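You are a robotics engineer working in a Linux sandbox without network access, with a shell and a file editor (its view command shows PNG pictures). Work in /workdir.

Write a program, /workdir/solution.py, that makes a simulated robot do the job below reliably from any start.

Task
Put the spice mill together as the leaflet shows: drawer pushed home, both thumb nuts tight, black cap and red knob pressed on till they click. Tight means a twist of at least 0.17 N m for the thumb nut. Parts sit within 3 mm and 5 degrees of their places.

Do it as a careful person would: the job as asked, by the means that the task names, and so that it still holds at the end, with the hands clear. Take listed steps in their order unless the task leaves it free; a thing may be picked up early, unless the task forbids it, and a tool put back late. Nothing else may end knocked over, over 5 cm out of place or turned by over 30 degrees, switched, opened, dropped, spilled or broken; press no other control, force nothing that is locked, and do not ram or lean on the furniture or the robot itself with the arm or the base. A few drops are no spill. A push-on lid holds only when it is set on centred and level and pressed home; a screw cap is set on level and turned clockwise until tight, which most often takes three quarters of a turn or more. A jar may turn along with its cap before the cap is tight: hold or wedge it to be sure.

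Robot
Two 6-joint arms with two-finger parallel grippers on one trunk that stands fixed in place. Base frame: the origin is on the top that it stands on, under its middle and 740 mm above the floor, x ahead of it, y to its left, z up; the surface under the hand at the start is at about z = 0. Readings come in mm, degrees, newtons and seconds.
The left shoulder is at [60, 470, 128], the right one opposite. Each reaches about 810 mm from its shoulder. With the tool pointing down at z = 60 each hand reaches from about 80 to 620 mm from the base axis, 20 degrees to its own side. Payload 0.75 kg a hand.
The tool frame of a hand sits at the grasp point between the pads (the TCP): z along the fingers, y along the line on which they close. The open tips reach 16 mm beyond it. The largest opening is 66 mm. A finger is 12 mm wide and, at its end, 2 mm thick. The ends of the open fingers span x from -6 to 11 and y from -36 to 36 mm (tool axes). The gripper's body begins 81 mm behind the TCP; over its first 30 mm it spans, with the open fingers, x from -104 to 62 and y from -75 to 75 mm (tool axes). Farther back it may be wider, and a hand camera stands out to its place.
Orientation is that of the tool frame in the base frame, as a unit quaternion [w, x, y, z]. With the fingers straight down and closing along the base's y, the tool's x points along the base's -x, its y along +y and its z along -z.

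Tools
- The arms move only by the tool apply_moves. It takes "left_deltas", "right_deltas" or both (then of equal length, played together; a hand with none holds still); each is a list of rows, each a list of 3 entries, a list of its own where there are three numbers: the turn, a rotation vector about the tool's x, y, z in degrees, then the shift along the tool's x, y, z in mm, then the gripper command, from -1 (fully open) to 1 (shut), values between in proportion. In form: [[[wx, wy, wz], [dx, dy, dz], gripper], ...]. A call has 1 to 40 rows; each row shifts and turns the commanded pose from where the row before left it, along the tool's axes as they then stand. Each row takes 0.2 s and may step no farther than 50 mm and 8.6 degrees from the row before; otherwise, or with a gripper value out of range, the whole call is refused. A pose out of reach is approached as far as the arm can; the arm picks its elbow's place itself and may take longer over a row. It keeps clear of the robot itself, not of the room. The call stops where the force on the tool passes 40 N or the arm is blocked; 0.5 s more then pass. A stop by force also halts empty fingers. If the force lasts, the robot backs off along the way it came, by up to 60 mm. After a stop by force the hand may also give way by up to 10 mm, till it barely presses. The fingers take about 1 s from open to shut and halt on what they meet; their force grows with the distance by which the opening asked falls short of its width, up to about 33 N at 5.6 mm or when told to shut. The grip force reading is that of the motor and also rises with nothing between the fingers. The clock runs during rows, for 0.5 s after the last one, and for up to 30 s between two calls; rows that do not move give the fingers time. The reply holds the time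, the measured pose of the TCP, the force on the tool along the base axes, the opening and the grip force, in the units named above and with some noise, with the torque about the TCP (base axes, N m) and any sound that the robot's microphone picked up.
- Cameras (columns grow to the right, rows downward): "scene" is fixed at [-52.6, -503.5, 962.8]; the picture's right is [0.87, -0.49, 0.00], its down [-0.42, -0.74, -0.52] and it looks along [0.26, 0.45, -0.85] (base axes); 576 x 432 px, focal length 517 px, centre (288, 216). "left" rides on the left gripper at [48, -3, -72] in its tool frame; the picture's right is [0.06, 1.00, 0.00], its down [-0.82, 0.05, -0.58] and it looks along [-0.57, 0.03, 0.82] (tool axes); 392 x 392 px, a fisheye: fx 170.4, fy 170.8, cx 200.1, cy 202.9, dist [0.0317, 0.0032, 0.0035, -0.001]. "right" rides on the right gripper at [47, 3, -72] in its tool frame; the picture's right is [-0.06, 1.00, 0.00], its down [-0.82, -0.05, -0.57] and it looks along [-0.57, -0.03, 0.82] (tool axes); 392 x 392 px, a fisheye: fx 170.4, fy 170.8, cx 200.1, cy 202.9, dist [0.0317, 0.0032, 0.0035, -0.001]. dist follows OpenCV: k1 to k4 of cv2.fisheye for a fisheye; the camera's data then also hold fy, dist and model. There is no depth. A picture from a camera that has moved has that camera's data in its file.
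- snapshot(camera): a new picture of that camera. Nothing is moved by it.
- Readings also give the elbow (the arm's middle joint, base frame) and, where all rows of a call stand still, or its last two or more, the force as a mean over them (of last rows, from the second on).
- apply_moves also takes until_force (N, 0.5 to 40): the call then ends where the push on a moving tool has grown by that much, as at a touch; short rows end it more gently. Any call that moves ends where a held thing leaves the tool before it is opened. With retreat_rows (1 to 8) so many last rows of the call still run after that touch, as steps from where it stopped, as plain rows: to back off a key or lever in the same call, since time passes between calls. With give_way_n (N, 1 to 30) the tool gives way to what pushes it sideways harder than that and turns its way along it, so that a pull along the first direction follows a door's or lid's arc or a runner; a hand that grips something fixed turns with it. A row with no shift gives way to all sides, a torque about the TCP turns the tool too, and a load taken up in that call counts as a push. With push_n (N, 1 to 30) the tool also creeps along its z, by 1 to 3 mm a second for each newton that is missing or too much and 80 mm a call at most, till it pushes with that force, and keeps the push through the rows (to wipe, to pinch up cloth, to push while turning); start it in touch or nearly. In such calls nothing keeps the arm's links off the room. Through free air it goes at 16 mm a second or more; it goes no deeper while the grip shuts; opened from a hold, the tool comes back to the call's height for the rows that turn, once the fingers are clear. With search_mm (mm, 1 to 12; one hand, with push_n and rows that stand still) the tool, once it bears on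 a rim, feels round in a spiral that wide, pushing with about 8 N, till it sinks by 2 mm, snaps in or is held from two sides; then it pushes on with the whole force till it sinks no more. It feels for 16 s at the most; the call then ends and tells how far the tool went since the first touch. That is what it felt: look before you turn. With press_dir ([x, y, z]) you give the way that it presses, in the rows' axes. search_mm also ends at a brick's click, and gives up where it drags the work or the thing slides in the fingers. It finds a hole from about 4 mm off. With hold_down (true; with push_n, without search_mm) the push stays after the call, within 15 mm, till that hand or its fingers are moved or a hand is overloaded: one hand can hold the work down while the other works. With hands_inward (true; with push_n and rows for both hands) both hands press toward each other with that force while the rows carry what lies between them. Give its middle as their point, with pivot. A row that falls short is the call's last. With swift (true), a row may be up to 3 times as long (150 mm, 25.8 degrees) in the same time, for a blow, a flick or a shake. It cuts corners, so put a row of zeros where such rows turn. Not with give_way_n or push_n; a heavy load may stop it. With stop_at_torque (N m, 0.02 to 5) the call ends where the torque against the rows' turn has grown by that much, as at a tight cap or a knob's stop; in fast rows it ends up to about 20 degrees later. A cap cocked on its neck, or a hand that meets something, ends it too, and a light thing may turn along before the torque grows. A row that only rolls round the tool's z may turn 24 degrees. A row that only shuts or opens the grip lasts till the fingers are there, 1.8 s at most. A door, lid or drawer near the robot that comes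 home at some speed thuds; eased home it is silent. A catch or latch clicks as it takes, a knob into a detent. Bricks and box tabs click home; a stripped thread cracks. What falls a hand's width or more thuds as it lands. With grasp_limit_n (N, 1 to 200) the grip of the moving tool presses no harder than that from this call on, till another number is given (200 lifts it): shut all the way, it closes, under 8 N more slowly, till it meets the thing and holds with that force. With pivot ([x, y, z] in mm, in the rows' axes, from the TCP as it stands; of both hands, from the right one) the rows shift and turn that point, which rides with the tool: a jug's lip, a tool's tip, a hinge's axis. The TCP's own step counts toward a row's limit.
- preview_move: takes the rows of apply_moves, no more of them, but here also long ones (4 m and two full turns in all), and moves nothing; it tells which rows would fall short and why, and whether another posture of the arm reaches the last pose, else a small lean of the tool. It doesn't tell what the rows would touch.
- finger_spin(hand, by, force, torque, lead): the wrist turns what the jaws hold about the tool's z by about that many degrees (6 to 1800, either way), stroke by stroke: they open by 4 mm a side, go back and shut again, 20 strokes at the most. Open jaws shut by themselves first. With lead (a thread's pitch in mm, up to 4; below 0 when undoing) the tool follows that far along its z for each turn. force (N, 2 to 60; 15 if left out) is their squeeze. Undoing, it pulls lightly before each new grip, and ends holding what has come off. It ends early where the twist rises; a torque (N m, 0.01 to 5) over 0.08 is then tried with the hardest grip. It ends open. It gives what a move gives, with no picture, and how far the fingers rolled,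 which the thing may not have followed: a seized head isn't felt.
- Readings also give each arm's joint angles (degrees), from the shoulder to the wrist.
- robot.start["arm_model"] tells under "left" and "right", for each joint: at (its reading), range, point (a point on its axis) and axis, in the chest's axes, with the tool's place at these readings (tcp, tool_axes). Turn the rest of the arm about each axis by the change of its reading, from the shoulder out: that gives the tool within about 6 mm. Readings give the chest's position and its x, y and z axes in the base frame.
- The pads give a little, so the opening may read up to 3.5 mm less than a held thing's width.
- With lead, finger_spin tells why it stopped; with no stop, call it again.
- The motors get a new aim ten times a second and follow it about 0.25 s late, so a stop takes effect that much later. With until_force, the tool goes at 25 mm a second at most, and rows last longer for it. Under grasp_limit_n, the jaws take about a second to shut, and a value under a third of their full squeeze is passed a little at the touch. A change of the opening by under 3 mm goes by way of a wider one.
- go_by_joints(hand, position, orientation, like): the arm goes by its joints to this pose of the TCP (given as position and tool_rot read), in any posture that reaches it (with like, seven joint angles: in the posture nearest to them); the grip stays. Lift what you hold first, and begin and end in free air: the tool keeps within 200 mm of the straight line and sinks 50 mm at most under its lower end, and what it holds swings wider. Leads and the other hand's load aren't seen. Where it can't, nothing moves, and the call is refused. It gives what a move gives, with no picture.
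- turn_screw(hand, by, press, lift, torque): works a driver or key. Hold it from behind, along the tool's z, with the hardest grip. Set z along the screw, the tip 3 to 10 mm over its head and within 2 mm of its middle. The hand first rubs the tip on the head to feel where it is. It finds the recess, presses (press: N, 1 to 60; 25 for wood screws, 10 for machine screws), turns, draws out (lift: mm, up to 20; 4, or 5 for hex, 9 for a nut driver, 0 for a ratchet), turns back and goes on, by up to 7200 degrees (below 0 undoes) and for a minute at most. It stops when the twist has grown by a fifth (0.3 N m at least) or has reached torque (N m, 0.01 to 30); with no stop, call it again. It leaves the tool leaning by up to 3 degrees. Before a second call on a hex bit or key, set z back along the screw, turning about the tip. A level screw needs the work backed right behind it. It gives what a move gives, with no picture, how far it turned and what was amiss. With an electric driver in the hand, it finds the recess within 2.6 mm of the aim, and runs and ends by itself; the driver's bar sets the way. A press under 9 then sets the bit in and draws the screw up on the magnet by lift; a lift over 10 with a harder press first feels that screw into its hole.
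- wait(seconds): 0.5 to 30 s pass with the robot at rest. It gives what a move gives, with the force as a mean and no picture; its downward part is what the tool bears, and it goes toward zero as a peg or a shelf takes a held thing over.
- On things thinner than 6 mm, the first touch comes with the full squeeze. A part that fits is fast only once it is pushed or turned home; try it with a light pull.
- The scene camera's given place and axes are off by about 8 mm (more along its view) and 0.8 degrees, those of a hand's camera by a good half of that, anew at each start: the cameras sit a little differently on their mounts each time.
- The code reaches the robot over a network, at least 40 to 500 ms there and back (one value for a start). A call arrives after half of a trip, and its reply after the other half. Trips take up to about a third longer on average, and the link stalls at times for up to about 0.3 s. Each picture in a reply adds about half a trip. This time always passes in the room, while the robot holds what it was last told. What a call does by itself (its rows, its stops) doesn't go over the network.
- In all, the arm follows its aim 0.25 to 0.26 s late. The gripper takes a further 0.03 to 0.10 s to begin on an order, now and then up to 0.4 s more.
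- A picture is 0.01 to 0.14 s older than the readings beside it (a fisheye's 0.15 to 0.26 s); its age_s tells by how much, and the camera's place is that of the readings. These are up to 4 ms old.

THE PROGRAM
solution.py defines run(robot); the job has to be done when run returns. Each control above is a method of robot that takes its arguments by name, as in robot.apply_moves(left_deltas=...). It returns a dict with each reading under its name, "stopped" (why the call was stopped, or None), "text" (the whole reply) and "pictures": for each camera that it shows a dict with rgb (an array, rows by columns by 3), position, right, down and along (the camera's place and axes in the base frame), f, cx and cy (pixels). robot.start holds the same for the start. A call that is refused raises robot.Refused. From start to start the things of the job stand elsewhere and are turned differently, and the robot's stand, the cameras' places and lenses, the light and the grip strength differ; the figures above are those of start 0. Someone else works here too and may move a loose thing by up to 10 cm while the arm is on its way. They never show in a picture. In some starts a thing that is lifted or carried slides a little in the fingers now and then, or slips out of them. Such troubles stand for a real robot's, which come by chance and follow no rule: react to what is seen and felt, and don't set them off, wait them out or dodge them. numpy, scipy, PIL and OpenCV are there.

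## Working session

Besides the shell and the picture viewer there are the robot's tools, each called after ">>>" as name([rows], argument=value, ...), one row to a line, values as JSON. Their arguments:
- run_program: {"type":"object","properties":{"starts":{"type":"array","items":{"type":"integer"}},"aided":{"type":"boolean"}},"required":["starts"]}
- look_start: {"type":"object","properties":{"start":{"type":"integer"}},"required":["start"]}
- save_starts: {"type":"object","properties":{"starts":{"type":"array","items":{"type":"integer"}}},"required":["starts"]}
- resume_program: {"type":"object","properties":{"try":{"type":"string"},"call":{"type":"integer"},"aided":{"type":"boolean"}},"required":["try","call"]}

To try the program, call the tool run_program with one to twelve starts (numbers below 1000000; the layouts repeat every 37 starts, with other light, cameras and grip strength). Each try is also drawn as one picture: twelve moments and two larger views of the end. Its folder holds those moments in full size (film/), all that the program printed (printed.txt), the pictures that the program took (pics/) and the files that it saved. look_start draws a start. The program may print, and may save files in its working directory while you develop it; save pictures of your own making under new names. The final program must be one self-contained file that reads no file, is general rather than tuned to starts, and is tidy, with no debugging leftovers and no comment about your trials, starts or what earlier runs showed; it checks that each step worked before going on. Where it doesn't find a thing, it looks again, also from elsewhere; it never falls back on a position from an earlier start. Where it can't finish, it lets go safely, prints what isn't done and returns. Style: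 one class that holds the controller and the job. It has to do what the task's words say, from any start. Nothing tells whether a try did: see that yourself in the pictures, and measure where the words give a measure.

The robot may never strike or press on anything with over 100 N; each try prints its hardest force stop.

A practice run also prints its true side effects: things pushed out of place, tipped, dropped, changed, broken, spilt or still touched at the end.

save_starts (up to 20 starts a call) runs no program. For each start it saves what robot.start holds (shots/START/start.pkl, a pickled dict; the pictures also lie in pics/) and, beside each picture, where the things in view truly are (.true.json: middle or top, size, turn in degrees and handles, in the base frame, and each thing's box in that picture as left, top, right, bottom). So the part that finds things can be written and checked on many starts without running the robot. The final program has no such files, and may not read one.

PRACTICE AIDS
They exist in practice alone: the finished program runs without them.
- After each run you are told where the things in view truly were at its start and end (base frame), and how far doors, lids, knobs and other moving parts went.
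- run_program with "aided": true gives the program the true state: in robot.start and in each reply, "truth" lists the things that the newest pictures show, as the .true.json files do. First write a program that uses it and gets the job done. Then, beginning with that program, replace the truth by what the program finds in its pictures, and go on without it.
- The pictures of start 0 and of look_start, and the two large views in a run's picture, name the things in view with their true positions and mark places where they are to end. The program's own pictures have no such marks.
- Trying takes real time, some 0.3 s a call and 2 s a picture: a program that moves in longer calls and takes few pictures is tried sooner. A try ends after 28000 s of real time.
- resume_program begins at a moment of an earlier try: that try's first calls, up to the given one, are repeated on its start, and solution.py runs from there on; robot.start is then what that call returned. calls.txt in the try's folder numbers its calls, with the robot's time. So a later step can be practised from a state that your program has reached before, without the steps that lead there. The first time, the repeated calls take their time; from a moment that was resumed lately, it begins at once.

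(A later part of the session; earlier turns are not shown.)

```bash
cd /workdir && cat src/g_move.py
```

```text
# ---------------------------------------------------------------- the controller

TAKE_UP = np.array([0.8, 1.2, 0.9, 0.7, 0.7, 0.6])
RUN_UP = 14.0
GROUND_STEP = 3.0
GROUND = np.stack(np.meshgrid(np.arange(40, 620, GROUND_STEP), np.arange(-560, 570, GROUND_STEP),
                              [0.0], indexing='ij'), -1)[:, :, 0]
APPROACH = 45.0
LEANS = (0, 10, 20, 30, 40, -10, -20, -30)
STEEP_LEANS = LEANS + (45, 50, -40, -45, -50)
DRAWER_ENTRY, DRAWER_LEFT_OUT = 94.5, 49.0
DOWN_AND_IN = np.array([0, 0.6, -0.8])
NUT_GAP, STROKE = 32.0, 120.0
ATTEMPTS = 8
PARK = (290, 480, 270, 0, 0)
SURVEY = ((310, 430, 0, 0), (440, 420, 0, 0), (430, 260, -15, 5), (310, 250, -20, 0),
          (190, 270, -70, 0), (210, 80, -75, 10), (400, 110, 0, 10), (340, 130, -45, 30))


class Trouble(Exception):
    """A step did not work out; its message says why."""


class MillAssembler:
    """Drives both arms, keeps track of the things on the table and builds the mill."""

    def __init__(self, robot):
        self.robot = robot
        self.clicked = self.mill_lost = False
        self.whim = 0.0
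        self.arms = [self.new_arm('left', 1), self.new_arm('right', -1)]
        self.fixtures = {'unsurveyed': Record(form=UNSURVEYED, place=pose())}
        self.parts = part_list()
        self.views = []
        self.random = np.random.default_rng(0)

    def new_arm(self, name, side):
        start = self.robot.start
        arm = Record(name=name, side=side, shoulder=np.array([60.0, 470.0 * side, 128.0]),
                     mirror=np.array([-side, 1, 1, -side, 1, -side]), offsets=np.zeros(6),
                     base=pose(), grip=-1.0, holding=None, sense=np.ones(6), reluctance=0.0)
        self.read(arm, start)
        arm.aim = arm.q + self.sag(arm, arm.q)
        picture = start['pictures'][name]
        axes = Rotation.from_matrix(np.array([picture[k] for k in ('right', 'down', 'along')]).T)
        arm.mount = (inv(arm_chain(arm.shoulder, arm.q)[2])
                     @ pose(picture['position'], axes.as_matrix()))
        return arm

    def part(self, form):
        return next(part for part in self.parts if part.form is form)

    def free_arms(self):
        return [arm for arm in self.arms if arm.holding is None]

    # ------------------------------------------------------------ readings and kinematics

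    def read(self, arm, reply):
        arm.q = np.delete(reply[arm.name + '_joint angles'], 2) * arm.mirror
        w, x, y, z = reply[arm.name + '_tool_rot']
        tool = pose(reply[arm.name + '_position'], Rotation.from_quat([x, y, z, w]).as_matrix())
        q = solve_arm(arm.shoulder, tool)
        if q is not None and np.abs(q - arm.q).max() < 1:
            arm.q = (arm.q + q) / 2
        arm.width = reply[arm.name + '_width']
        arm.force = np.array(reply[arm.name + '_wrist_force'])
        arm.torque = np.array(reply[arm.name + '_wrist_torque'])
        self.clicked |= any(word in str(reply.get('heard')) for word in ('snap', 'click'))
        part = arm.holding
        if part is not None and arm.grip == 1 and arm.width < max(part.width - 8, 2):
            part.place, part.lost, part.holder = self.tool_at(arm) @ part.held, True, None
            arm.aim, arm.holding = arm.q, None
            raise Trouble('the %s slipped out of the fingers' % part.name)

    @staticmethod
    def sag(arm, q):
        """How far the joints' aims lie from the joints when they bear the arm's weight."""
        elbow, wrist, tool = arm_chain(np.zeros(3), q)
        elbow, wrist, tip = (np.hypot(p[..., 0], p[..., 1]) for p in (elbow, wrist, tool[..., 3]))
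        weight = 0.6 * wrist + 0.4 * tip
        return np.stack([0 * tip, 0.2 - 0.003 * weight, -0.15 - 0.0009 * (weight - elbow), 0 * tip,
                         -0.002 * (tip - wrist), 0 * tip], -1)

    @staticmethod
    def friction(sag):
        """How far an aim has to lead a joint before it slides; that grows with its load."""
        return np.array([0.16, 0.2, 0.12, 0.18, 0.2, 0.08]) + np.abs(sag) * (0, 0.5, 0.65, 0, 0, 0)

    @staticmethod
    def tool_at(arm, q=None):
        """Where the tool truly is, as far as the calibration knows."""
        return arm.base @ arm_chain(arm.shoulder, (arm.q if q is None else q) + arm.offsets)[2]

    @staticmethod
    def joints_for(arm, tool, spare=0.0):
        """Joint readings that put the tool there, or None; spare keeps off the limits."""
        q = solve_arm(arm.shoulder, inv(arm.base) @ tool)
        if q is None:
            return None
        q = q - arm.offsets
        return q if np.all((q > JOINT_LOW + spare) & (q < JOINT_HIGH - spare)) else None

    # ------------------------------------------------------------ keeping clear

    def obstacles(self, arm, but=()):
        things = list(self.fixtures.values()) + self.parts
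        found = [(thing.form, thing.place) for thing in things
                 if thing.place is not None and not any(thing is other for other in but)]
        return found + [(POLE, pose()), (ARM_BASE, shift(*arm.shoulder[:2]))]

    def clearance(self, arm, q, width, but=(), load=None):
        """For each row of joints, the least gap between the arm with its load and the room."""
        elbow, wrist, tool = arm_chain(arm.shoulder, q + arm.offsets)
        balls = hand_balls(width)
        if load is not None:
            balls = np.vstack([balls, np.c_[load, np.zeros(len(load))]])
        forearm = np.stack([wrist + (elbow - wrist) * k for k in (0.2, 0.4, 0.6)], 1)
        centres = apply(arm.base, np.concatenate([apply(tool, balls[:, :3]), forearm], 1))
        radii = np.r_[balls[:, 3], 40, 40, 40]
        gaps = np.minimum(centres[..., 2] - radii, 40)
        for form, place in self.obstacles(arm, but):
            near = norm(centres - apply(place, form.middle), axis=-1) - radii < form.reach + 40
            if near.any():
                gap = -depth_in_shape(form, apply(inv(place), centres[near]))
                gaps[near] = np.minimum(gaps[near], gap - radii[np.nonzero(near)[1]])
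        return gaps.min(1)

    def route(self, arm, goal):
        """Joint waypoints to the goal that keep well clear of everything, or None."""
        part = arm.holding
        load = None if part is None else apply(part.held, part.form.points[::4])
        ends = np.array([arm.q, goal])
        end_tips = self.tool_at(arm, ends)[:, :3, 3]
        end_gaps = self.clearance(arm, ends, arm.width, [part], load)

        def clear(way, room):
            path = self.in_steps(way, 2.0)
            tips = self.tool_at(arm, path)[:, None, :3, 3]
            away = norm((tips - end_tips) * (1, 1, 0.2), axis=2)
            need = end_gaps - 33 / room + room / 110 * away
            gaps = self.clearance(arm, path, arm.width, [part], load)
            return np.all(gaps >= np.minimum(need.min(1), room))

        for room in (22, 9):
            if clear(ends, room):
                return [goal]
            outs, ins = ([way for way in self.ways_out(arm, q) if clear(way, room)] for q in ends)
            ways = [out + back[::-1] for out in outs for back in ins]
            ways.sort(key=lambda way: norm(np.diff(way, axis=0)[:, :3], axis=1).sum())
            for way in ways[:250] + ways[250::1 + len(ways) // 250]:
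                if clear(way, room):
                    return way[1:]
        return None

    def ways_out(self, arm, q):
        """Ways up and aside from a posture, as joint waypoints."""
        tool = self.tool_at(arm, q)
        out = (tool[:3, 3] - arm.shoulder) * (1, 1, 0)
        inward = 360 * unit(out) - out
        offsets = [pull * inward + rise * Z for pull in (0, 0.4, 0.9) for rise in (40, 90, 150, 220)]
        offsets += [rot(Z * yaw) @ way for yaw in range(0, 360, 45)
                    for way in ((70, 0, 5), (70, 0, 60), (110, 0, 170))]
        yield [q]
        for offset in offsets:
            way = [self.joints_for(arm, shift(*offset * k) @ tool) for k in (0.25, 0.6, 1)]
            if not any(point is None for point in way):
                yield [q] + way
        for first in (q, self.joints_for(arm, tool @ shift(z=-35))):
            for lift in (10, 20, 35) if first is not None else ():
                yield [q, first, first - lift * np.eye(6)[1]]

    @staticmethod
    def in_steps(way, most):
        legs = [np.linspace(a, b, 2 + int(np.abs(b - a).max() / most))[1:]
                for a, b in zip(way, way[1:])]
        return np.vstack([way[0]] + legs)

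    # ------------------------------------------------------------ moving

    def send(self, arm, steps, **options):
        """Plays steps of the commanded pose; a number among them sets the fingers' opening."""
        rows = []
        for step in steps:
            if np.isscalar(step):
                arm.grip, step = float(np.clip(1 - step / 33, -1, 1)), pose()
            rows.append([rotvec(step).tolist(), step[:3, 3].tolist(), arm.grip])
        for first in range(0, len(rows), 40):
            reply = self.robot.apply_moves(**{arm.name + '_deltas': rows[first:first + 40]},
                                           **options)
            self.read(arm, reply)
            if reply['stopped']:
                break
        return reply

    def steps_along(self, arm, way, stride):
        """Steps that take the joints along these waypoints, aiming ahead of their friction."""
        path = self.in_steps(way, 1.0)
        sags = self.sag(arm, path)
        lag, aims = arm.aim - path[0] - sags[0], [arm.aim]
        for q, move, sag in zip(path[1:], np.diff(path, axis=0), sags[1:]):
            taken_up = np.sign(move) * np.maximum(self.friction(sag), np.sign(move) * lag)
            lag = lag + (taken_up - lag) * np.minimum(1, np.abs(move) / 0.08)
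            aims.append(q + sag + lag)
        aims = self.in_steps(aims, 0.5)
        poses = arm_chain(arm.shoulder, aims)[2]
        steps = inv(poses[:-1]) @ poses[1:]
        cost = np.cumsum(np.r_[0, np.maximum(norm(steps[:, :3, 3], axis=1) / stride,
                                             norm(rotvec(steps), axis=1) / 8.0) + 1e-9])
        marks = np.linspace(0, cost[-1], int(np.ceil(cost[-1])) + 1)
        poses = arm_chain(arm.shoulder, np.array([np.interp(marks, cost, a) for a in aims.T]).T)[2]
        arm.aim = aims[-1]
        return list(inv(poses[:-1]) @ poses[1:])

    def follow(self, arm, way, stride=44.0, **options):
        """Goes along joint waypoints; a joint that slid then has its aim one friction ahead."""
        way = [arm.q] + list(way)
        path = self.in_steps(way, 1.0)
        reply = self.send(arm, self.steps_along(arm, way, stride) + [pose()], **options)
        sag, moved = self.sag(arm, arm.q), arm.q - path[max(0, len(path) - 8)]
        friction = self.friction(sag)
        lead = np.where(np.abs(moved) > 0.12, np.sign(moved) * friction,
                        np.clip(arm.aim - arm.q - sag, -friction, friction))
        arm.aim = arm.q if reply['stopped'] else arm.q + sag + lead
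        return reply

    def relax(self, arm):
        """Puts the aim where it just bears the arm's weight, so that nothing springs back."""
        arm.aim = arm.q + self.sag(arm, arm.q)
        tool = arm_chain(arm.shoulder, arm.aim)[2]
        x, y, z, w = Rotation.from_matrix(tool[:3, :3]).as_quat().tolist()
        with suppress(self.robot.Refused):
            self.read(arm, self.robot.go_by_joints(
                hand=arm.name, position=tool[:3, 3].tolist(), orientation=[w, x, y, z],
                like=np.insert(arm.aim * arm.mirror, 2, 0).tolist()))

    def travel(self, arm, tool):
        goal = self.joints_for(arm, tool)
        way = None if goal is None else self.route(arm, goal)
        if way is None:
            raise Trouble('no clear way for the %s hand' % arm.name)
        if self.follow(arm, way)['stopped']:
            raise Trouble('the %s hand met something on its way' % arm.name)

    def line_to(self, arm, tool):
        here = self.tool_at(arm)
        count = 1 + int(norm((tool - here)[:3, 3]) / 8 + norm(rotvec(inv(here) @ tool)) / 4)
        way = [self.joints_for(arm, between(here, tool, (k + 1) / count)) for k in range(count)]
        if any(q is None for q in way):
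            raise Trouble('the %s hand cannot reach there' % arm.name)
        return way

    def glide(self, arm, tool, stride=20.0, **options):
        return self.follow(arm, self.line_to(arm, tool), stride, **options)

    def reach(self, arm, tool, onward, within=0.7, point=(0, 0, 10)):
        """Comes to a pose with every joint turning the way it will when the hand goes onward.

        That takes up the joints' friction and play alike each time.
        """
        way = self.line_to(arm, shift(*-RUN_UP * onward) @ tool)
        goal = self.line_to(arm, tool)[-1]
        run = goal - way[-1]
        arm.sense = np.where(np.abs(run) > 0.25, np.sign(run), arm.sense)
        way[-1] = goal - arm.sense * np.maximum(np.abs(run), TAKE_UP)
        for tries_left in (2, 1, 0):
            if self.follow(arm, way, 25)['stopped']:
                raise Trouble('the %s hand met something' % arm.name)
            way = way[-1:]
            if tries_left and np.any((goal - arm.q) * arm.sense < 0.25 * TAKE_UP):
                continue
            self.follow(arm, [0.45 * arm.q + 0.55 * goal], 8)
            self.go_on(arm, tool, 8)
            miss = apply(self.tool_at(arm), point) - apply(tool, point)
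            self.note('   reach', miss)
            if norm(miss - 0.7 * (miss @ onward) * onward) < within:
                break

    def go_on(self, arm, tool, stride=5.0, **options):
        """Goes on from where reach ended, without turning a joint back by a little."""
        way = np.array(self.line_to(arm, tool))
        back = (way[-1] - arm.q) * arm.sense
        held = (back < 0) & (back > -0.15)
        way[:, held] = arm.q[held]
        return self.follow(arm, way, stride, **options)

    def close_in(self, arm, tool):
        """Brings the open fingers the last bit of their way, and lets the arm rest there."""
        for _ in range(3):
            self.go_on(arm, tool)
            short = (inv(self.tool_at(arm)) @ tool)[:3, 3]
            self.note('close_in', short)
            if not 1.5 < short[2] < 8:
                break
        if short[2] > 3.5:
            raise Trouble('the fingers came down on something')
        self.relax(arm)

    def lift(self, arm, height=30):
        """Takes the hand straight up, else back along the fingers, else up from the shoulder."""
        way, here = [arm.q - height / 6 * np.eye(6)[1]], self.tool_at(arm)
        for tool in (here @ shift(z=-height), shift(z=height) @ here):
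            with suppress(Trouble):
                way = self.line_to(arm, tool)
        self.follow(arm, way, 10)

    def stand(self, arm, x, y, z, yaw, lean):
        """Goes to a pose that is given for the left hand, mirrored for the right one."""
        self.travel(arm, pose((x, y * arm.side, z), hand_rotation(yaw * arm.side, lean)))

    def park(self, arm):
        x, y, z = PARK[:3]
        if norm(self.tool_at(arm)[:3, 3] - (x, y * arm.side, z)) > 40:
            self.stand(arm, *PARK)

    def take_turn(self, arm):
        """Gets the other arm out of this one's way."""
        self.park(self.arms[arm is self.arms[0]])

    def set_opening(self, arm, width, **options):
        if abs(arm.grip - 1 + width / 33) > 0.01 or options:
            self.send(arm, [width], **options)

    def look(self, arm):
        """A view from the hand's camera, with the fingers masked."""
        view = prepare(self.robot.snapshot(camera=arm.name)['pictures'][arm.name])
        view.arm, view.q, view.width, view.sightings = arm, arm.q, arm.width, {}
        view.camera = self.tool_at(arm) @ arm.mount
        mask_fingers(view, arm.mount, arm.width)
        return view
```

```bash
cd /workdir && cat src/h_survey.py src/i_find.py
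```

```text
    # ------------------------------------------------------------ surveying the table

    def tones(self, views, points, sharpness=10):
        """Lightness, redness and yellowness at points of the table, against its own grey."""
        total, weights = 0.0, 1e-9
        for view in views:
            inside = apply(inv(view.camera), points).astype(np.float32)
            pixels = project(view.lens, inside)
            weight = sample(view.free, pixels) * (200 / norm(inside, axis=-1)) ** sharpness
            total = total + sample(view.rgb, pixels) / view.arm.grey * weight[..., None]
            weights = weights + weight
        r, g, b = np.moveaxis(total / weights[..., None], -1, 0) + 0.03
        tone = np.stack([(r + g + b) / 3, (r - g) / (r + g), (g - b) / (g + b)], -1)
        return np.where(weights[..., None] > 1e-6, tone, (1, 0, 0))

    @staticmethod
    def table_grey(views):
        colours = []
        for view in views:
            inside = apply(inv(view.camera), GROUND[::3, ::3].reshape(-1, 3))
            pixels = project(view.lens, inside)
            near = (sample(view.free, pixels) > 0.9) & (norm(inside, axis=1) < 380)
            colours.append(sample(view.rgb, pixels[near]))
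        colours = np.vstack(colours)
        plain = np.ptp(colours, axis=1) < 0.3 * colours.max(1) - 0.02
        return np.median(colours[plain], axis=0)

    @staticmethod
    def best_rectangle(mask, form, yaws):
        """Where the shape's footprint best covers a mask of the ground grid."""
        span = np.arange(-60, 61) * GROUND_STEP
        window = np.stack(np.meshgrid(span, span, [form.middle[2]], indexing='ij'), -1)[:, :, 0]
        found = []
        for yaw in yaws:
            gap = np.maximum(*np.moveaxis(np.abs(window @ rot(Z * yaw))[..., :2]
                                          - (form.high - form.low)[:2] / 2, -1, 0))
            kernel = (gap < 0) / (gap < 0).sum() - ((gap > 0) & (gap < 25)) / (gap < 25).sum() * 2
            score = cv2.filter2D(mask.astype(np.float32), -1, kernel, borderType=cv2.BORDER_CONSTANT)
            at = np.unravel_index(score.argmax(), score.shape)
            found.append((score[at], pose(GROUND[at], rot(Z * yaw)) @ shift(*-form.middle[:2])))
        return max(found, key=lambda entry: entry[0])

    def covers(self, camera, but=()):
        """The tall things that may hide others, in a camera's frame."""
        things = [self.fixtures.get('mill')] + [part for part in self.parts if part.seated]
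        return [(thing.form, inv(camera) @ thing.place) for thing in things
                if thing is not None and not any(thing is other for other in but)]

    def support(self, views, form, places, blur, covered=False):
        """How well the pictures' edges bear out each of a stack of like places."""
        total, count = 0.0, 12.0
        for view in views:
            covers = self.covers(view.camera) if covered else ()
            score, seen = outline_scores(view, form, inv(view.camera) @ places, blur, covers)
            total, count = total + score, count + 0.5 * (seen + seen.max())
        return total / count

    def home_in(self, views, form, place, spread, blur, tries=500):
        """Random search round a place, narrowing; spread is for shifts and turns."""
        for scale in (1.0, 0.55, 0.3):
            steps = self.random.normal(size=(tries, 6)) * spread * scale
            steps[0] = 0
            middle, turns = apply(place, form.middle), rot(steps[:, 3:])
            places = pose(middle + steps[:, :3] - turns @ middle, turns) @ place
            scores = self.support(views, form, places, round(max(0.7, blur * scale), 1))
            place = places[scores.argmax()]
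        return place, scores.max()

    @staticmethod
    def nearest_views(views, point, count):
        """The views that show a point best."""
        def worth(view):
            inside = apply(inv(view.camera), point + 25 * np.vstack([np.eye(3), -np.eye(3)]))
            return np.mean(sample(view.free, project(view.lens, inside)) / norm(inside, axis=1))
        return [view for view in sorted(views, key=worth, reverse=True)[:count] if worth(view) > 0]

    def sight(self, view, thing, slack):
        """Measures where a fixture lies in one view, for the calibration."""
        view.sightings.pop(thing.name, None)
        place, form = thing.place, thing.form
        if len(visible_edges(view, form, inv(view.camera) @ place)[0]) < 50:
            return
        if slack > 3:
            place, _ = self.home_in([view], form, place, slack * np.array([1, 1, .6, .12, .12, .2]),
                                    1.5 + slack / 6, 900)
        place = inv(view.camera) @ place
        found = fit_edges([(view, form, self.covers(view.camera, [thing]))],
                          lambda x: [nudge(place, x, form.middle)], (8, 8, 8, 3, 3, 3))
        if found.score > 0.22 and found.counts[0] >= 50:
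            view.sightings[thing.name] = (nudge(place, found.x, form.middle), found.information)

    def calibrate(self):
        """Fits the arms' joint offsets and seats, and the fixtures' places, to all sightings."""
        names = list(self.fixtures)
        starts = [self.fixtures[name].place for name in names]
        seen = [(view, names.index(name), *sighting)
                for view in self.views for name, sighting in view.sightings.items()]
        middles = np.array([self.fixtures[names[k]].form.middle for _, k, _, _ in seen])[:, None]
        measured = np.array([place for _, _, place, _ in seen])
        weights = []
        for (view, _, _, information), middle in zip(seen, apply(measured, middles)[:, 0]):
            lever = middle - apply(inv(view.arm.mount), -WRIST_TO_TCP * Z)
            play = np.vstack([np.radians(np.cross(np.eye(3), lever)).T, np.eye(3)]) * 0.4
            spread = 2 * np.linalg.inv(information) + play @ play.T + np.diag([.3] * 3 + [.01] * 3)
            weights.append(np.linalg.cholesky(np.linalg.inv(spread)).T)
        sigma = np.r_[np.tile((1, 1, 1, 2.2, 2.2, 2.2, 3, 3, 2, 0.3, 0.3), 2),
                      np.tile((200, 200, 50), len(names))]

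        def misfit(x):
            for arm, values in zip(self.arms, x[:22].reshape(2, 11)):
                arm.offsets = values[:6]
                arm.base = shift(*values[6:9]) @ turn((*values[9:], 0), arm.shoulder)
            for name, start, (dx, dy, yaw) in zip(names, starts, x[22:].reshape(-1, 3)):
                self.fixtures[name].place = nudge(start, (dx, dy, 0, 0, 0, yaw))
            for arm in self.arms:
                views = [view for view in self.views if view.arm is arm]
                for view, tool in zip(views, self.tool_at(arm, np.array([v.q for v in views]))):
                    view.camera = tool @ arm.mount
            model = (inv(np.array([view.camera for view, *_ in seen]))
                     @ np.array([self.fixtures[names[k]].place for _, k, _, _ in seen]))
            errors = np.c_[(apply(model, middles) - apply(measured, middles))[:, 0],
                           rotvec(model @ inv(measured))]
            errors = (np.array(weights) @ errors[..., None])[..., 0]
            errors *= (1 + (errors ** 2).sum(1, keepdims=True) / 10) ** -0.4
            return np.r_[errors.ravel(), x / sigma]

        guess = np.zeros(len(sigma))
        guess[:22] = np.concatenate([
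            np.r_[arm.offsets, apply(arm.base, arm.shoulder) - arm.shoulder, rotvec(arm.base)[:2]]
            for arm in self.arms])
        errors = misfit(least_squares(misfit, guess, x_scale=sigma, max_nfev=25, ftol=1e-4).x)
        return np.sqrt((errors[:6 * len(seen)].reshape(-1, 6) ** 2).sum(1))

    def find_fixtures(self):
        """Finds the boards, the mill and the leaflet in the survey, and calibrates on them."""
        light, red, yellow = np.moveaxis(self.tones(self.views, GROUND + 12 * Z), -1, 0)
        wood = (yellow > 0.1) & (light > 0.7)
        self.fixtures = {}
        for name, form, side in (('works board', WORKS_BOARD, 1), ('crank board', CRANK_BOARD, -1)):
            _, place = self.best_rectangle(wood & (GROUND[..., 1] * side > 40), form,
                                           range(-135, -44, 3))
            self.add_fixture(name, form, place, 12)
        self.calibrate()
        dark = (light < 0.7) & (np.abs(GROUND[..., 1]) < 280)
        _, place = self.best_rectangle(dark, MILL, range(0, 180, 10))
        centre = apply(place, MILL.middle * (1, 1, 0))
        self.add_fixture('mill', MILL, self.best_stance(
            MILL, [pose(centre, rot(Z * yaw)) @ shift(*-MILL.middle[:2]) for yaw in range(0, 360, 8)],
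            28), 8)
        self.calibrate()
        stances = [pose((x, y, 0), rot(Z * yaw) @ rot(-X * LEAFLET_LEAN))
                   for x in (400, 460, 520) for y in range(-90, 211, 60) for yaw in (-93, -90, -87, -84)]
        self.add_fixture('leaflet', LEAFLET, self.best_stance(LEAFLET, stances, 30), 0)
        for view in self.views:
            for thing in self.fixtures.values():
                self.sight(view, thing, 4)
        return self.calibrate()

    def add_fixture(self, name, form, place, slack):
        self.fixtures[name] = thing = Record(name=name, form=form, place=place)
        for view in self.nearest_views(self.views, apply(place, form.middle), 7 * (slack > 0)):
            self.sight(view, thing, slack)

    def scan(self, views, form, places, reach, step, blur=2.0):
        """Slides each of these places about on the table; gives scores and places, best first."""
        span = np.arange(-reach, reach + 0.1, step)
        slides = pose(np.stack(np.meshgrid(span, span, [0]), -1).reshape(-1, 3))
        slides = slides[np.argsort(norm(slides[:, :3, 3], axis=1))]
        found = []
        for place in places:
            scores = self.support(views, form, slides @ place, blur)
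            found.append((scores.max(), slides[scores.argmax()] @ place))
        return sorted(found, key=lambda entry: -entry[0])

    def best_stance(self, form, places, reach):
        """The best of these upright places of a fixture."""
        middle = np.mean([apply(place, form.middle * (1, 1, 0)) for place in places], axis=0)
        views = self.nearest_views(self.views, middle, 5)
        found = [self.home_in(views, form, place, np.array([3, 3, 0, 0, 0, 3]), 2.0, 200)
                 for _, place in self.scan(views, form, places, reach, 4)[:5]]
        return max(found, key=lambda entry: entry[1])[0]

    def look_around(self, arm, height):
        self.take_turn(arm)
        self.set_opening(arm, 66)
        views = []
        for x, y, yaw, lean in SURVEY:
            self.stand(arm, x, y, height + 10 * (x < 350), yaw, lean)
            views.append(self.look(arm))
        return views

    def survey(self):
        for arm in self.arms:
            self.stand(arm, *PARK)
        for arm in self.arms:
            first = prepare(self.robot.start['pictures'][arm.name])
            first.width = self.robot.start[arm.name + '_width']
            self.set_opening(arm, 20)
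            second = prepare(self.robot.snapshot(camera=arm.name)['pictures'][arm.name])
            second.width = arm.width
            arm.mount, _ = find_mount([first, second], arm.mount)
            self.views += self.look_around(arm, 200)
            arm.grey = self.table_grey(self.views[-len(SURVEY):])
        self.find_fixtures()

    # ------------------------------------------------------------ finding the parts

    def floor_at(self, points):
        """The height of the table, a board or the mill's plate under the points."""
        floor = np.zeros(np.shape(points)[:-1])
        for name in ('works board', 'crank board', 'mill'):
            thing = self.fixtures[name]
            slab = thing.form.solids[0]
            flat = apply(inv(thing.place), np.multiply(points, (1, 1, 0)) + Z * 5)
            floor = np.where(depth_in(slab, flat) > 0, slab.high[2], floor)
        return floor

    def in_leaflet(self, points):
        inside = apply(inv(self.fixtures['leaflet'].place), points)
        return (inside[..., 1] > -10) & (np.abs(inside[..., 0]) < LEAFLET.high[0] + 10)

    def spots(self, views):
        """Points over the table round which the pictures' edges run in many directions."""
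        points = GROUND + (self.floor_at(GROUND) + 12)[..., None] * Z
        mill = inv(self.fixtures['mill'].place)
        total, weights = 0.0, 1e-9
        for view in views:
            strength = view.tensor[..., 2] / (view.tensor[..., 2] + 4.0) * view.free
            busy = cv2.GaussianBlur(strength, (0, 0), 3.5) - norm(edge_field(view, 3.5), axis=2)
            inside = apply(inv(view.camera), points).astype(np.float32)
            pixels, distance = project(view.lens, inside), norm(inside, axis=-1)
            weight = sample(view.free, pixels) * (200 / distance) ** 6 * (distance < 420)
            weight[weight > 0] *= ~hidden_by(MILL_BULK, apply(mill, points[weight > 0]),
                                             (mill @ view.camera)[:3, 3])
            total, weights = total + sample(busy, pixels) * weight, weights + weight
        busy = cv2.GaussianBlur(total / weights, (0, 0), 1.2)
        busy[self.in_leaflet(points)] = 0
        for foot, radius in [((0, 0), 70)] + [(arm.shoulder[:2], 115) for arm in self.arms]:
            busy[norm(points[..., :2] - foot, axis=-1) < radius] = 0
        peaks = (busy == cv2.dilate(busy, np.ones((7, 7)))) & (busy > 0.25)
        bonus = np.minimum(0.6 * busy[peaks] - 0.33, 0)
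        return sorted(zip(points[peaks], bonus), key=lambda spot: -spot[1])

    def resting(self, form, point, rotation):
        """The shape with this rotation, set down with its middle over the point."""
        place = pose(point, rotation) @ shift(*-form.middle)
        return shift(z=self.floor_at(point) - apply(place, form.points)[:, 2].min()) @ place

    def stances(self, part, point, tilts):
        """The ways in which a part may stand or lie round a point."""
        step, period = 12 if part.form.reach > 45 else 18, part.period or 1
        return [self.resting(part.form, point, rot(Z * yaw) @ rot(Y * tilt) @ rot(Z * roll))
                for tilt in tilts for roll in range(0, period if tilt % 180 else 1, 90)
                for yaw in range(0, 360 if tilt % 180 else period, step)]

    def merit(self, views, part, score, place):
        """A fit's score, less what its colour and its whereabouts speak against it."""
        points = apply(place, part.form.points)
        height = (points[:, 2] - self.floor_at(points)).min()
        tone = np.median(self.tones(views, apply(place, part.form.core), 4), axis=0)
        slack = norm(views[-1].camera[:3, 3] - points[0]) / 30 + 9 * (part.holder is not None)
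        return (score - 0.015 * min(off_colour(part, tone), 25)
                - 0.3 * self.in_leaflet(points).any() - 0.008 * max(abs(height) - slack, 0))

    def polish(self, views, part, place):
        """Fits a rough place of a part to pictures, each of which may be a little off."""
        form, count = part.form, len(views)
        place, _ = self.home_in(views, form, place, np.array([2, 2, 2, 8, 8, 6]), 1.6, 300)
        backs = [inv(view.camera) for view in views]

        def layout(x):
            slips = [(0, 0)] + list(x[6:].reshape(-1, 2))
            return [shift(*slip) @ back @ nudge(place, x[:6], form.middle)
                    for slip, back in zip(slips, backs)]

        items = [(view, form, self.covers(view.camera)) for view in views]
        x = fit_edges(items, layout, (4, 4, 2, 8, 8, 8) + (2, 2) * (count - 1),
                      (2.5, 2, 1.5, 1.2)).x
        score = np.mean([evidence(view, form, seen, covers)
                         for (view, _, covers), seen in zip(items, layout(x))])
        place = nudge(place, x[:6], form.middle)
        return self.merit(views, part, score, place), place

    def is_taken(self, point, part):
        """Whether another part is known to lie at this point."""
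        for other in self.parts:
            if other is not part and other.place is not None:
                inside = apply(inv(other.place), point)
                if np.all((inside > other.form.low - 6) & (inside < other.form.high + 6)):
                    return True
        return False

    def search(self, part, views, spots, tilts):
        """Places near the spots that look like the part, the best first."""
        form, rough = part.form, []
        patch = np.stack(np.meshgrid(*[np.arange(-12, 13, 4)] * 2, [0]), -1).reshape(-1, 3)
        for spot, bonus in spots:
            near = self.nearest_views(views, spot, 3)
            if (near and not self.is_taken(spot, part)
                    and off_colour(part, self.tones(near, spot + patch, 4)).min() < 4):
                found = self.scan(near[:2], form, self.stances(part, spot, tilts),
                                  *((40, 4) if form.reach > 40 else (15, 3)))
                rough += [(self.merit(near, part, score, place) + bonus, bonus, place, near)
                          for score, place in found[:2]]
        rough.sort(key=lambda lead: -lead[0])
        leads = []
        for _, bonus, place, near in rough[:10]:
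            merit, place = self.polish(near, part, place)
            if not self.is_taken(apply(place, form.middle), part):
                leads.append((merit + bonus, place))
        leads.sort(key=lambda lead: -lead[0])
        middles = [apply(place, form.middle) for _, place in leads]
        return [place for k, (merit, place) in enumerate(leads) if merit > -0.05
                and all(norm(middles[k] - other) > 25 for other in middles[:k])]

    def peer(self, point, distance, besides=None):
        """A view of a point from a hand that hovers over it; besides is a view to differ from."""
        tools = np.array([pose(point, hand_rotation(yaw, lean)) @ shift(z=-distance - more)
                          for more in (0, 35, 80) for lean in (0, 25) for yaw in range(0, 360, 30)])
        mill, options = inv(self.fixtures['mill'].place), []
        for arm in self.free_arms():
            costs = self.posture_costs(arm, tools, tools @ shift(z=-15), 66, room=15)
            for tool, cost in zip(tools, costs):
                eye = (tool @ arm.mount)[:3, 3]
                if np.isfinite(cost) and not hidden_by(MILL_BULK, apply(mill, [point]),
                                                       apply(mill, eye))[0]:
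                    cost += norm(eye - point) / 40 + norm(self.joints_for(arm, tool) - arm.q) / 150
                    if besides is not None:
                        cost += 9 * (arm is not besides.arm) - norm(eye - besides.camera[:3, 3]) / 35
                    options.append((cost, arm, tool))
        if not options:
            raise Trouble('no hand can look there')
        _, arm, tool = min(options, key=lambda option: option[0])
        self.take_turn(arm)
        self.set_opening(arm, 66)
        self.travel(arm, tool)
        return self.look(arm)

    def recognise(self, part, views, lead, reach):
        """How the part lies near a lead, judged from close views; with the merit."""
        form, point = part.form, apply(lead, part.form.middle)
        best = self.polish(views, part, lead)
        for tilt in range(0, 181, 30):
            if tilt == 0 or best[0] < 0.2 or not part.period:
                found = self.scan(views, form, self.stances(part, point, [tilt]), reach, 3)
                best = max([best] + [self.polish(views, part, place) for _, place in found[:2]],
                           key=lambda entry: entry[0])
        merit, place = best
        if (form is SPACER or form is BRIDGE) and tilt_of(place) > 90:
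            place = place @ turn(180 * X, form.middle)
        return merit, place

    def confirm(self, part, lead):
        """Looks at a lead from two sides; if the part is there, notes how it lies."""
        part.place, form = lead, part.form
        above = apply(lead, form.points)[:, 2].max() - apply(lead, form.middle)[2]
        views = [self.peer(apply(lead, form.middle), above + 58)]
        merit, place = self.recognise(part, views, lead, 18)
        self.note('first', merit, part, place)
        if merit > 0.06:
            views.append(self.peer(apply(place, form.middle), above + 30, views[0]))
            merit, place = self.recognise(part, views, place, 6)
            self.note('second', merit, part, place)
        found = (merit > (0.1 if form is SPINDLE else 0.17)
                 and not self.is_taken(apply(place, form.middle), part))
        if found and form is SPINDLE and part.holder is not None and tilt_of(place) < 10:
            upright = rotvec(self.fixtures['works board'].place @ inv(place))
            place = nudge(place, np.r_[0, 0, 0, upright], part.grip)
        part.place, part.lost = place if found else None, not found
        return found

    def leads_in(self, views, part, tilts=(0, 90, 180)):
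        return self.search(part, views, self.spots(views), tilts)

    def locate(self, part, leads):
        """Finds the part: at one of the leads, else round about, else anywhere on the table."""
        if any(self.confirm(part, lead) for lead in leads[:3]):
            return
        if leads:
            point = apply(leads[0], part.form.middle) * (1, 1, 0)
            views = [self.peer(point, 170)]
            views.append(self.peer(point, 170, views[0]))
            if any(self.confirm(part, lead) for lead in self.leads_in(views, part)[:2]):
                return
        height = 200 + 30 * self.part(SPINDLE).seated
        views = [view for arm in self.free_arms() for view in self.look_around(arm, height)]
        if not any(self.confirm(part, lead) for lead in self.leads_in(views, part)[:4]):
            raise Trouble('the %s is nowhere to be seen' % part.name)

    def look_for(self, part):
        """Finds a part that has been let go or moved, beginning where it was last."""
        leads = []
        if part.place is not None:
            leads = [self.resting(part.form, apply(part.place, part.form.middle), part.place[:3, :3])]
        self.locate(part, leads)

    def find_parts(self):
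        """Picks the parts out of the survey, the large ones first, and looks at each closely."""
        spots, leads = self.spots(self.views), []
        for part in sorted(self.parts, key=lambda part: (part.holder is None, -part.form.reach)):
            if part.holder is None:
                found = self.search(part, self.views, spots, (0,) if part.period else (0, 80))
            else:
                found = [self.fixtures['works board'].place @ part.holder]
            part.place = found[0] if found else None
            leads.append((part, found))
        leads.sort(key=lambda entry: -entry[1][0][1, 3] if entry[1] else np.inf)
        for part, found in leads:
            self.locate(part, found)

    def find_mill(self):
        """Finds the mill again after it has been moved."""
        mill = self.fixtures['mill']
        arm = max(self.free_arms(), key=lambda arm: arm.side * mill.place[1, 3])
        views = self.nearest_views(self.look_around(arm, 240), apply(mill.place, 40 * Z), 4)
        start = self.level(mill.place)
        start[2, 3] = 0
        places = [start @ turn(Z * yaw) for yaw in range(-32, 33, 8)]
        found = [self.home_in(views, MILL, place, np.array([3, 3, 0, 0, 0, 3]), 2.0, 200)
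                 for _, place in self.scan(views, MILL, places, 115, 5)[:4]]
        self.move_mill(max(found, key=lambda entry: entry[1])[0])
        self.fit_mill(self.peer(apply(mill.place, 130 * Z), 90), 8)
        self.mill_lost = False
```

```bash
cd /workdir && cat src/j_plan.py src/k_pick.py
```

```text
    # ------------------------------------------------------------ choosing a grasp

    def posture_costs(self, arm, tools, backs, width, but=(), room=0.2):
        """How awkward and how tight each pose of the tool is, with the way back from it."""
        costs, rows, joints = np.full(len(tools), np.inf), [], []
        for row in np.flatnonzero(tools[:, 2, 2] < -0.6):
            near = self.joints_for(arm, tools[row], 3.0)
            far = None if near is None else self.joints_for(arm, backs[row], 3.0)
            if far is not None and np.abs(far - near).max() < 60:
                rows.append(row)
                joints.append([near, (2 * near + far) / 3, far])
        if rows:
            q = np.array(joints)
            gaps = self.clearance(arm, q.reshape(-1, 6), width, but).reshape(-1, 3).min(1)
            awkward = (np.maximum(q[..., 2] - 135, 0) / 12 + np.maximum(q[..., 4] - 108, 0) / 8
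                       + np.maximum(25 - q[..., 4], 0) / 8 + np.maximum(48 - q[..., 2], 0) / 10
                       + np.maximum(np.abs(q[..., 5]) - 140, 0) / 20) ** 2
            tight = 0.5 * np.maximum(3.5 - gaps, 0) ** 2 + 0.05 * np.maximum(12 - gaps, 0)
            costs[rows] = np.where(gaps > room, awkward.max(1) + tight, np.inf)
        lean = np.degrees(np.arccos(np.clip(-tools[:, 2, 2], -1, 1)))
        return (costs + (lean / 25) ** 2 + arm.reluctance
                + self.whim * self.random.random(len(costs)))

    def grasps(self, part, place, leans):
        """Poses of the tool in the part's frame, raised where the tips would touch the floor."""
        yaws = range(part.grip_yaw, part.grip_yaw + 360, part.grip_step)
        tools = np.array([place @ pose(part.grip, hand_rotation(yaw, lean)) @ shift(-PAD_X, 0, -PAD_Z)
                          for lean in leans for yaw in yaws])
        half = opening_for(part) / 2
        tips = apply(tools, [(x, y, TIP) for x in (-1.1, 8.5)
                             for y in (-half - 6, -half, half, half + 6)])
        tools[:, 2, 3] += np.clip(2 - (tips[..., 2] - self.floor_at(tips)).min(1), 0, 5.5).round()
        return inv(place) @ tools

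    def pick_costs(self, arm, part, place, grasps):
        tools = place @ grasps
        kept, part.place = part.place, place
        costs = self.posture_costs(arm, tools, tools @ shift(z=-APPROACH), opening_for(part))
        part.place = kept
        return costs + (tools[:, 2, 1] / 0.25) ** 2

    def put_costs(self, arm, part, goals, entries, grasps, room=0.2):
        """For each goal of the part and each grasp; entries are where the part comes from."""
        tools, backs = ((np.array(a)[:, None] @ grasps).reshape(-1, 4, 4) for a in (goals, entries))
        _, first, index = np.unique(np.round(tools.reshape(-1, 16) + 0.00123, 2), axis=0,
                                    return_index=True, return_inverse=True)
        costs = self.posture_costs(arm, tools[first], backs[first], part.width + 7, [part], room)
        return costs[index].reshape(len(goals), -1)

    def seat_goals(self, part):
        """The ways that the part may sit on the mill, and where each one is entered."""
        mill = self.fixtures['mill'].place
        if part.form is DRAWER:
            return ([mill @ part.seat @ shift(y=-DRAWER_LEFT_OUT)],
                    [mill @ part.seat @ shift(0, -DRAWER_ENTRY, 6)])
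        goals = [mill @ part.seat @ turn(Z * yaw) for yaw in range(0, 360, part.period or 15)]
        return goals, [goal @ shift(z=part.stops[0] + 12) for goal in goals]

    def best_move(self, part, goals, entries, later=None):
        """The cheapest arm, grasp and goal for taking the part to one of the goals;
        for goals on the table, later is what each one costs afterwards."""
        best, leans = Record(cost=np.inf), STEEP_LEANS if tilt_of(part.place) > 35 else LEANS
        grasps = self.grasps(part, part.place, leans)
        if later is not None:
            grasps = np.vstack([grasps, self.grasps(part, goals[0], leans)])
        for arm in self.arms:
            picks = self.pick_costs(arm, part, part.place, grasps)
            rows = np.flatnonzero(picks < picks.min() + 12)
            if len(rows):
                costs = self.put_costs(arm, part, goals, entries, grasps[rows]) + picks[rows]
                if later is not None:
                    costs = costs + later[:, None]
                goal, grasp = np.unravel_index(costs.argmin(), costs.shape)
                if costs.min() < best.cost:
                    best = Record(cost=costs.min(), arm=arm, grasp=grasps[rows[grasp]],
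                                  goal=goals[goal], final=False)
        return best

    def free_places(self, part, rotations, most):
        """Places on the table or the crank board where the part, so turned, has room."""
        form, mill = part.form, self.fixtures['mill'].place
        spots = GROUND[30:135:11, 70:305:11].reshape(-1, 3)
        spots = spots[(self.floor_at(spots) < 11) & ~self.in_leaflet(spots + 30 * X)]
        if part.form is not DRAWER and not self.part(DRAWER).seated:
            spots = spots[norm(spots - apply(mill, -150 * Y), axis=1) > 70 + form.reach]
        things = [thing for thing in list(self.fixtures.values()) + self.parts
                  if thing is not part and thing.place is not None]
        taken = cKDTree(np.vstack([apply(thing.place, thing.form.points) for thing in things])[:, :2])
        outline = np.stack(np.meshgrid(*np.linspace(form.low, form.high, 5).T), -1).reshape(-1, 3)
        floors = self.floor_at(spots)[:, None] * Z
        places = np.vstack([pose(spots + floors) @ self.resting(form, 0 * Z, rotation)
                            for rotation in rotations])
        room = taken.query(apply(places, outline)[..., :2], distance_upper_bound=30)[0].min(1)
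        worth = np.minimum(room, 30) + self.random.uniform(0, 12, len(room))
        return [places[k] for k in np.argsort(-worth) if room[k] > 12][:most]

    def relay_move(self, part):
        """The best move to a free place from which the part can be taken to its seat."""
        period = part.period or 30
        places = self.free_places(part, [rot(Z * yaw) for yaw in range(0, period, 30)],
                                  200 if period == 360 else 25)
        if not places:
            return Record(cost=np.inf)
        later, grasps = np.full(len(places), np.inf), self.grasps(part, places[0], LEANS)
        for arm in self.arms:
            seats = self.put_costs(arm, part, *self.seat_goals(part), grasps).min(0)
            rows = np.argsort(seats)[:min(40, np.isfinite(seats).sum())]
            if len(rows):
                later = np.minimum(later, [
                    (self.pick_costs(arm, part, place, grasps[rows]) + seats[rows]).min()
                    for place in places])
        rows = np.argsort(later)[:100 if period == 360 else 12]
        goals = [places[row] @ turn(Z * yaw) for row in rows for yaw in range(0, 360, period)]
        move = self.best_move(part, goals, shift(z=40) @ np.array(goals),
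                              2 * np.repeat(later[rows], 360 // period))
        move.cost = move.cost / 2 + 3
        return move

    def aside_move(self, arm, part, grasp):
        """The best move to a free place with this grasp, leaving the part as upright as can be.

        A part that will not stand is laid down with its top toward the shoulder.
        """
        repose = SPINDLE_LYING if part.form is SPINDLE else 0
        rotations = [hand_rotation(yaw, lean) @ grasp[:3, :3].T
                     for yaw in range(0, 360, 30) for lean in range(-50, 51, 5)]
        least = min(abs(tilt_of(rotation) - repose) for rotation in rotations)
        goals = np.array(self.free_places(
            part, [r for r in rotations if abs(tilt_of(r) - repose) < least + 11], 700))
        if not len(goals):
            return Record(cost=np.inf)
        tilts = np.array([tilt_of(goal) for goal in goals])
        outward = (goals[:, :2, 2] * unit(goals[:, :2, 3] - arm.shoulder[:2])).sum(1)
        costs = (self.put_costs(arm, part, goals, shift(z=40) @ goals, grasp[None])[:, 0]
                 + np.abs(tilts - repose) / 4 + 5 * (tilts > 25) * (1 + outward))
        return Record(cost=costs.min(), arm=arm, grasp=grasp, goal=goals[costs.argmin()], final=False)

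    def tumble_move(self, part):
        """A move that leaves a part more upright, or better placed, than it lies."""
        moves = [Record(cost=np.inf)]
        for slant in range(45, -1, -9):
            lean = tilt_of(part.place) - slant
            grasps = self.grasps(part, part.place, (lean, -lean))
            for arm in self.arms:
                picks = self.pick_costs(arm, part, part.place, grasps)
                for row in np.argsort(picks)[:min(2, np.isfinite(picks).sum())]:
                    moves.append(self.aside_move(arm, part, grasps[row]))
                    moves[-1].cost += picks[row]
            if sum(move.cost < 60 for move in moves) > 2:
                break
        return min(moves, key=lambda move: move.cost)

    def plan(self, part):
        """The part's next move: to its seat, or to a place from which that goes better."""
        move = self.best_move(part, *self.seat_goals(part))
        move.final = True
        if move.cost > 4.5 + self.whim and part.form is not SPINDLE:
            move = min(move, self.relay_move(part), key=lambda move: move.cost)
        if np.isinf(move.cost):
            move = self.tumble_move(part)
        if np.isinf(move.cost):
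            raise Trouble('no hand gets a hold of the %s' % part.name)
        self.note('plan', (move.cost, move.arm.name, move.final, np.degrees(np.arcsin(-move.grasp[2, 0]))))
        return move

    def share_out_nuts(self):
        """Gives each thumb nut the stud that it gets to best."""
        nuts = [part for part in self.parts if part.form is NUT]
        costs = []
        for _ in range(2):
            nuts[0].seat, nuts[1].seat = nuts[1].seat, nuts[0].seat
            costs.append(sum(min(self.best_move(nut, *self.seat_goals(nut)).cost, 8) for nut in nuts))
        if costs[0] < costs[1]:
            nuts[0].seat, nuts[1].seat = nuts[1].seat, nuts[0].seat

    # ------------------------------------------------------------ measuring close up

    def level(self, place):
        """The place with its tilt taken out."""
        return pose(place[:3, 3], rot(swing(place[:3, 2], Z)) @ place[:3, :3])

    def refit(self, part, views, spread, tilt):
        """Fits a part that lies on the table to pictures; says how well it fits."""
        form, place = part.form, part.place
        if spread > 2:
            sigma = np.array([spread, spread, 1.5, tilt, tilt, 4 * (part.period > 0)])
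            place, _ = self.home_in(views, form, place, sigma, 1.0 + spread / 3)
        backs = [inv(view.camera) for view in views]
        start = np.r_[apply(place, form.middle) - apply(part.place, form.middle),
                      rotvec(place @ inv(part.place))]
        found = fit_edges([(view, form, self.covers(view.camera)) for view in views],
                          lambda x: [back @ nudge(part.place, x, form.middle) for back in backs],
                          (3 * spread, 3 * spread, 1.5, tilt, tilt, 10), (3, 2, 1.5, 1.2, 1.2), start)
        part.place = nudge(part.place, found.x, form.middle)
        return found.score

    def fit_held(self, view, part, slack):
        """Measures how the part lies in the fingers, and looks wider where it has slid."""
        back, held = inv(view.arm.mount), part.held
        seen = Record(**{**vars(view), 'camera': view.arm.mount})

        def fit(slack, place):
            sigma = np.array([slack, 0.5, slack, 1.0, 1.5 * slack, 1.5])
            if slack > 1:
                place, _ = self.home_in([seen], part.form, place, 0.7 * sigma, 2.5)
            start = np.r_[apply(place, part.grip) - apply(held, part.grip), rotvec(place @ inv(held))]
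            found = fit_edges([(view, part.form, ())], lambda x: [back @ nudge(held, x, part.grip)],
                              sigma, (3, 2, 1.5, 1.2, 1.2), start)
            return found.score, nudge(held, found.x, part.grip)

        score, part.held = fit(slack, held)
        if score < 0.7 * part.usual_fit:
            wide, place = max((fit(5, nudge(held, (0, 0, 0, 0, pitch, 0), part.grip))
                               for pitch in (0, -12, 12, -24, 24)), key=lambda entry: entry[0])
            self.note('wide', (score, wide, part.usual_fit))
            if wide > score + 0.06:
                score, part.held = wide, place
        return score

    def fit_slide(self, view, spindle):
        """Measures only how far the held spindle has slid; its burr is lost against the ring."""
        item, seen = (view, SPINDLE_HEAD, ()), inv(view.arm.mount) @ spindle.held
        found = max((fit_edges([item], lambda x: [seen @ shift(z=x[0])], [4], (2, 1.5, 1.2), [start])
                     for start in (0, 4, -4, -8, -12)),
                    key=lambda fit: fit.score - 0.008 * abs(fit.x[0]))
        spindle.held = spindle.held @ shift(z=found.x[0])
        return found.score

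    def move_mill(self, place):
        self.fixtures['mill'].place = place
        for part in self.parts:
            if part.seated:
                part.place = place @ part.sits

    def assembly(self, view, place):
        """The edges that a view shows of the mill at a place and of all that is on it."""
        things = [(MILL, pose())] + [(part.form, part.sits) for part in self.parts if part.seated]
        covers = [(form, inv(view.camera) @ place @ sits) for form, sits in things]
        held, points, tangents = view.arm.holding, [], []
        if held is not None:
            covers.append((held.form, inv(view.arm.mount) @ held.held))
        for k, (form, sits) in enumerate(things):
            found = visible_edges(view, form, covers[k][1], covers[:k] + covers[k + 1:])
            points.append(apply(sits, found[0]))
            tangents.append(found[1] @ sits[:3, :3].T)
        return wire(points, tangents, 100 * Z)

    def fit_mill(self, view, slack):
        """Measures where the mill lies as seen from this hand."""
        place, back = self.fixtures['mill'].place, inv(view.camera)

        def fit(form, guess, spread):
            start = np.r_[apply(guess, form.middle) - apply(place, form.middle),
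                          rotvec(guess @ inv(place))]
            found = fit_edges([(view, form, ())], lambda x: [back @ nudge(place, x, form.middle)],
                              spread * np.array([2, 2, 2, .5, .5, .7]), (4, 3, 2, 1.5, 1.2), start)
            return found.score, nudge(place, found.x, form.middle)

        edges = self.assembly(view, place)
        fits = [fit(edges, place, slack)]
        for spread in (3, 5, 8, 8, 12):
            if max(score for score, _ in fits) < 0.24 or spread <= max(slack, 3):
                guess, _ = self.home_in([view], edges, place,
                                        spread * np.array([1, 1, .6, .15, .15, .25]), 1 + spread / 3)
                fits.append(fit(edges, guess, spread))
        score, guess = max(fits, key=lambda entry: entry[0])
        if norm(apply(guess, edges.middle) - apply(place, edges.middle)) > 2:
            score, guess = fit(self.assembly(view, guess), guess, max(slack, 5))
        if score < 0.17:
            self.mill_lost = True
            raise Trouble('the mill is not where it was')
        self.move_mill(guess)
        return score

    # ------------------------------------------------------------ picking up

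    def check_on(self, arm, part, spread):
        """Measures a part that the hand is closing in on."""
        before = part.place
        tilt = 3.0 if tilt_of(before) > 6 else 0.2 if part.holder is not None else 1.0
        score = self.refit(part, [self.look(arm)], spread, tilt)
        part.usual_fit = score
        self.note('check', score, part)
        if score < (0.08 if part.form is SPINDLE else 0.12):
            part.place, part.lost = before, True
            raise Trouble('the %s is no longer there' % part.name)

    def pick(self, arm, part, grasp):
        self.take_turn(arm)
        self.set_opening(arm, opening_for(part))
        self.travel(arm, part.place @ grasp @ shift(z=-APPROACH))
        self.check_on(arm, part, 5)
        for _ in range(3):
            tool = part.place @ grasp
            self.reach(arm, tool @ shift(z=-18), tool[:3, 2], 1.2)
            self.check_on(arm, part, 3)
            if norm((inv(self.tool_at(arm)) @ part.place @ grasp)[:2, 3]) < 1.3:
                break
        self.close_in(arm, part.place @ grasp)
        self.check_on(arm, part, 2)
        held = inv(self.tool_at(arm)) @ part.place
        self.set_opening(arm, 0, grasp_limit_n=200)
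        self.note('shut', arm.width, part)
        if abs(arm.width - part.width) > 4:
            part.lost = True
            raise Trouble('the fingers missed the %s' % part.name)
        held[1, 3] -= apply(held, part.grip)[1]
        part.held, part.place, arm.holding = held, None, part
        self.lift(arm, 30 if part.holder is None else 45)
        if part.form is not SPINDLE:
            score = self.fit_held(self.look(arm), part, 2.0)
            self.note('held', score, part)

    def release(self, arm, part):
        self.relax(arm)
        self.set_opening(arm, part.width + 9)
        part.place, part.holder, arm.holding = self.tool_at(arm) @ part.held, None, None

    def set_down(self, arm, part, goal):
        self.travel(arm, shift(z=40) @ goal @ inv(part.held))
        self.fit_held(self.look(arm), part, 2.0)
        self.reach(arm, shift(z=14) @ goal @ inv(part.held), -Z, 2.0)
        self.go_on(arm, shift(z=-3) @ goal @ inv(part.held))
        self.release(arm, part)
        part.lost = True
        self.lift(arm, 40)

    def fetch(self, part):
        """Gets the part into a hand that can put it on the mill; gives that arm and the goal."""
        for _ in range(7):
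            if not any(arm.holding is part for arm in self.arms):
                if part.lost:
                    self.look_for(part)
                part.move = self.plan(part)
                self.pick(part.move.arm, part, part.move.grasp)
            arm = part.move.arm
            if not part.move.final:
                self.set_down(arm, part, part.move.goal)
                continue
            goals, entries = self.seat_goals(part)
            costs = self.put_costs(arm, part, goals, entries, inv(part.held)[None], -2)
            if np.isfinite(costs.min()):
                return arm, inv(self.fixtures['mill'].place) @ goals[costs.argmin()]
            self.put_aside()
        raise Trouble('the %s does not come to lie well' % part.name)
```

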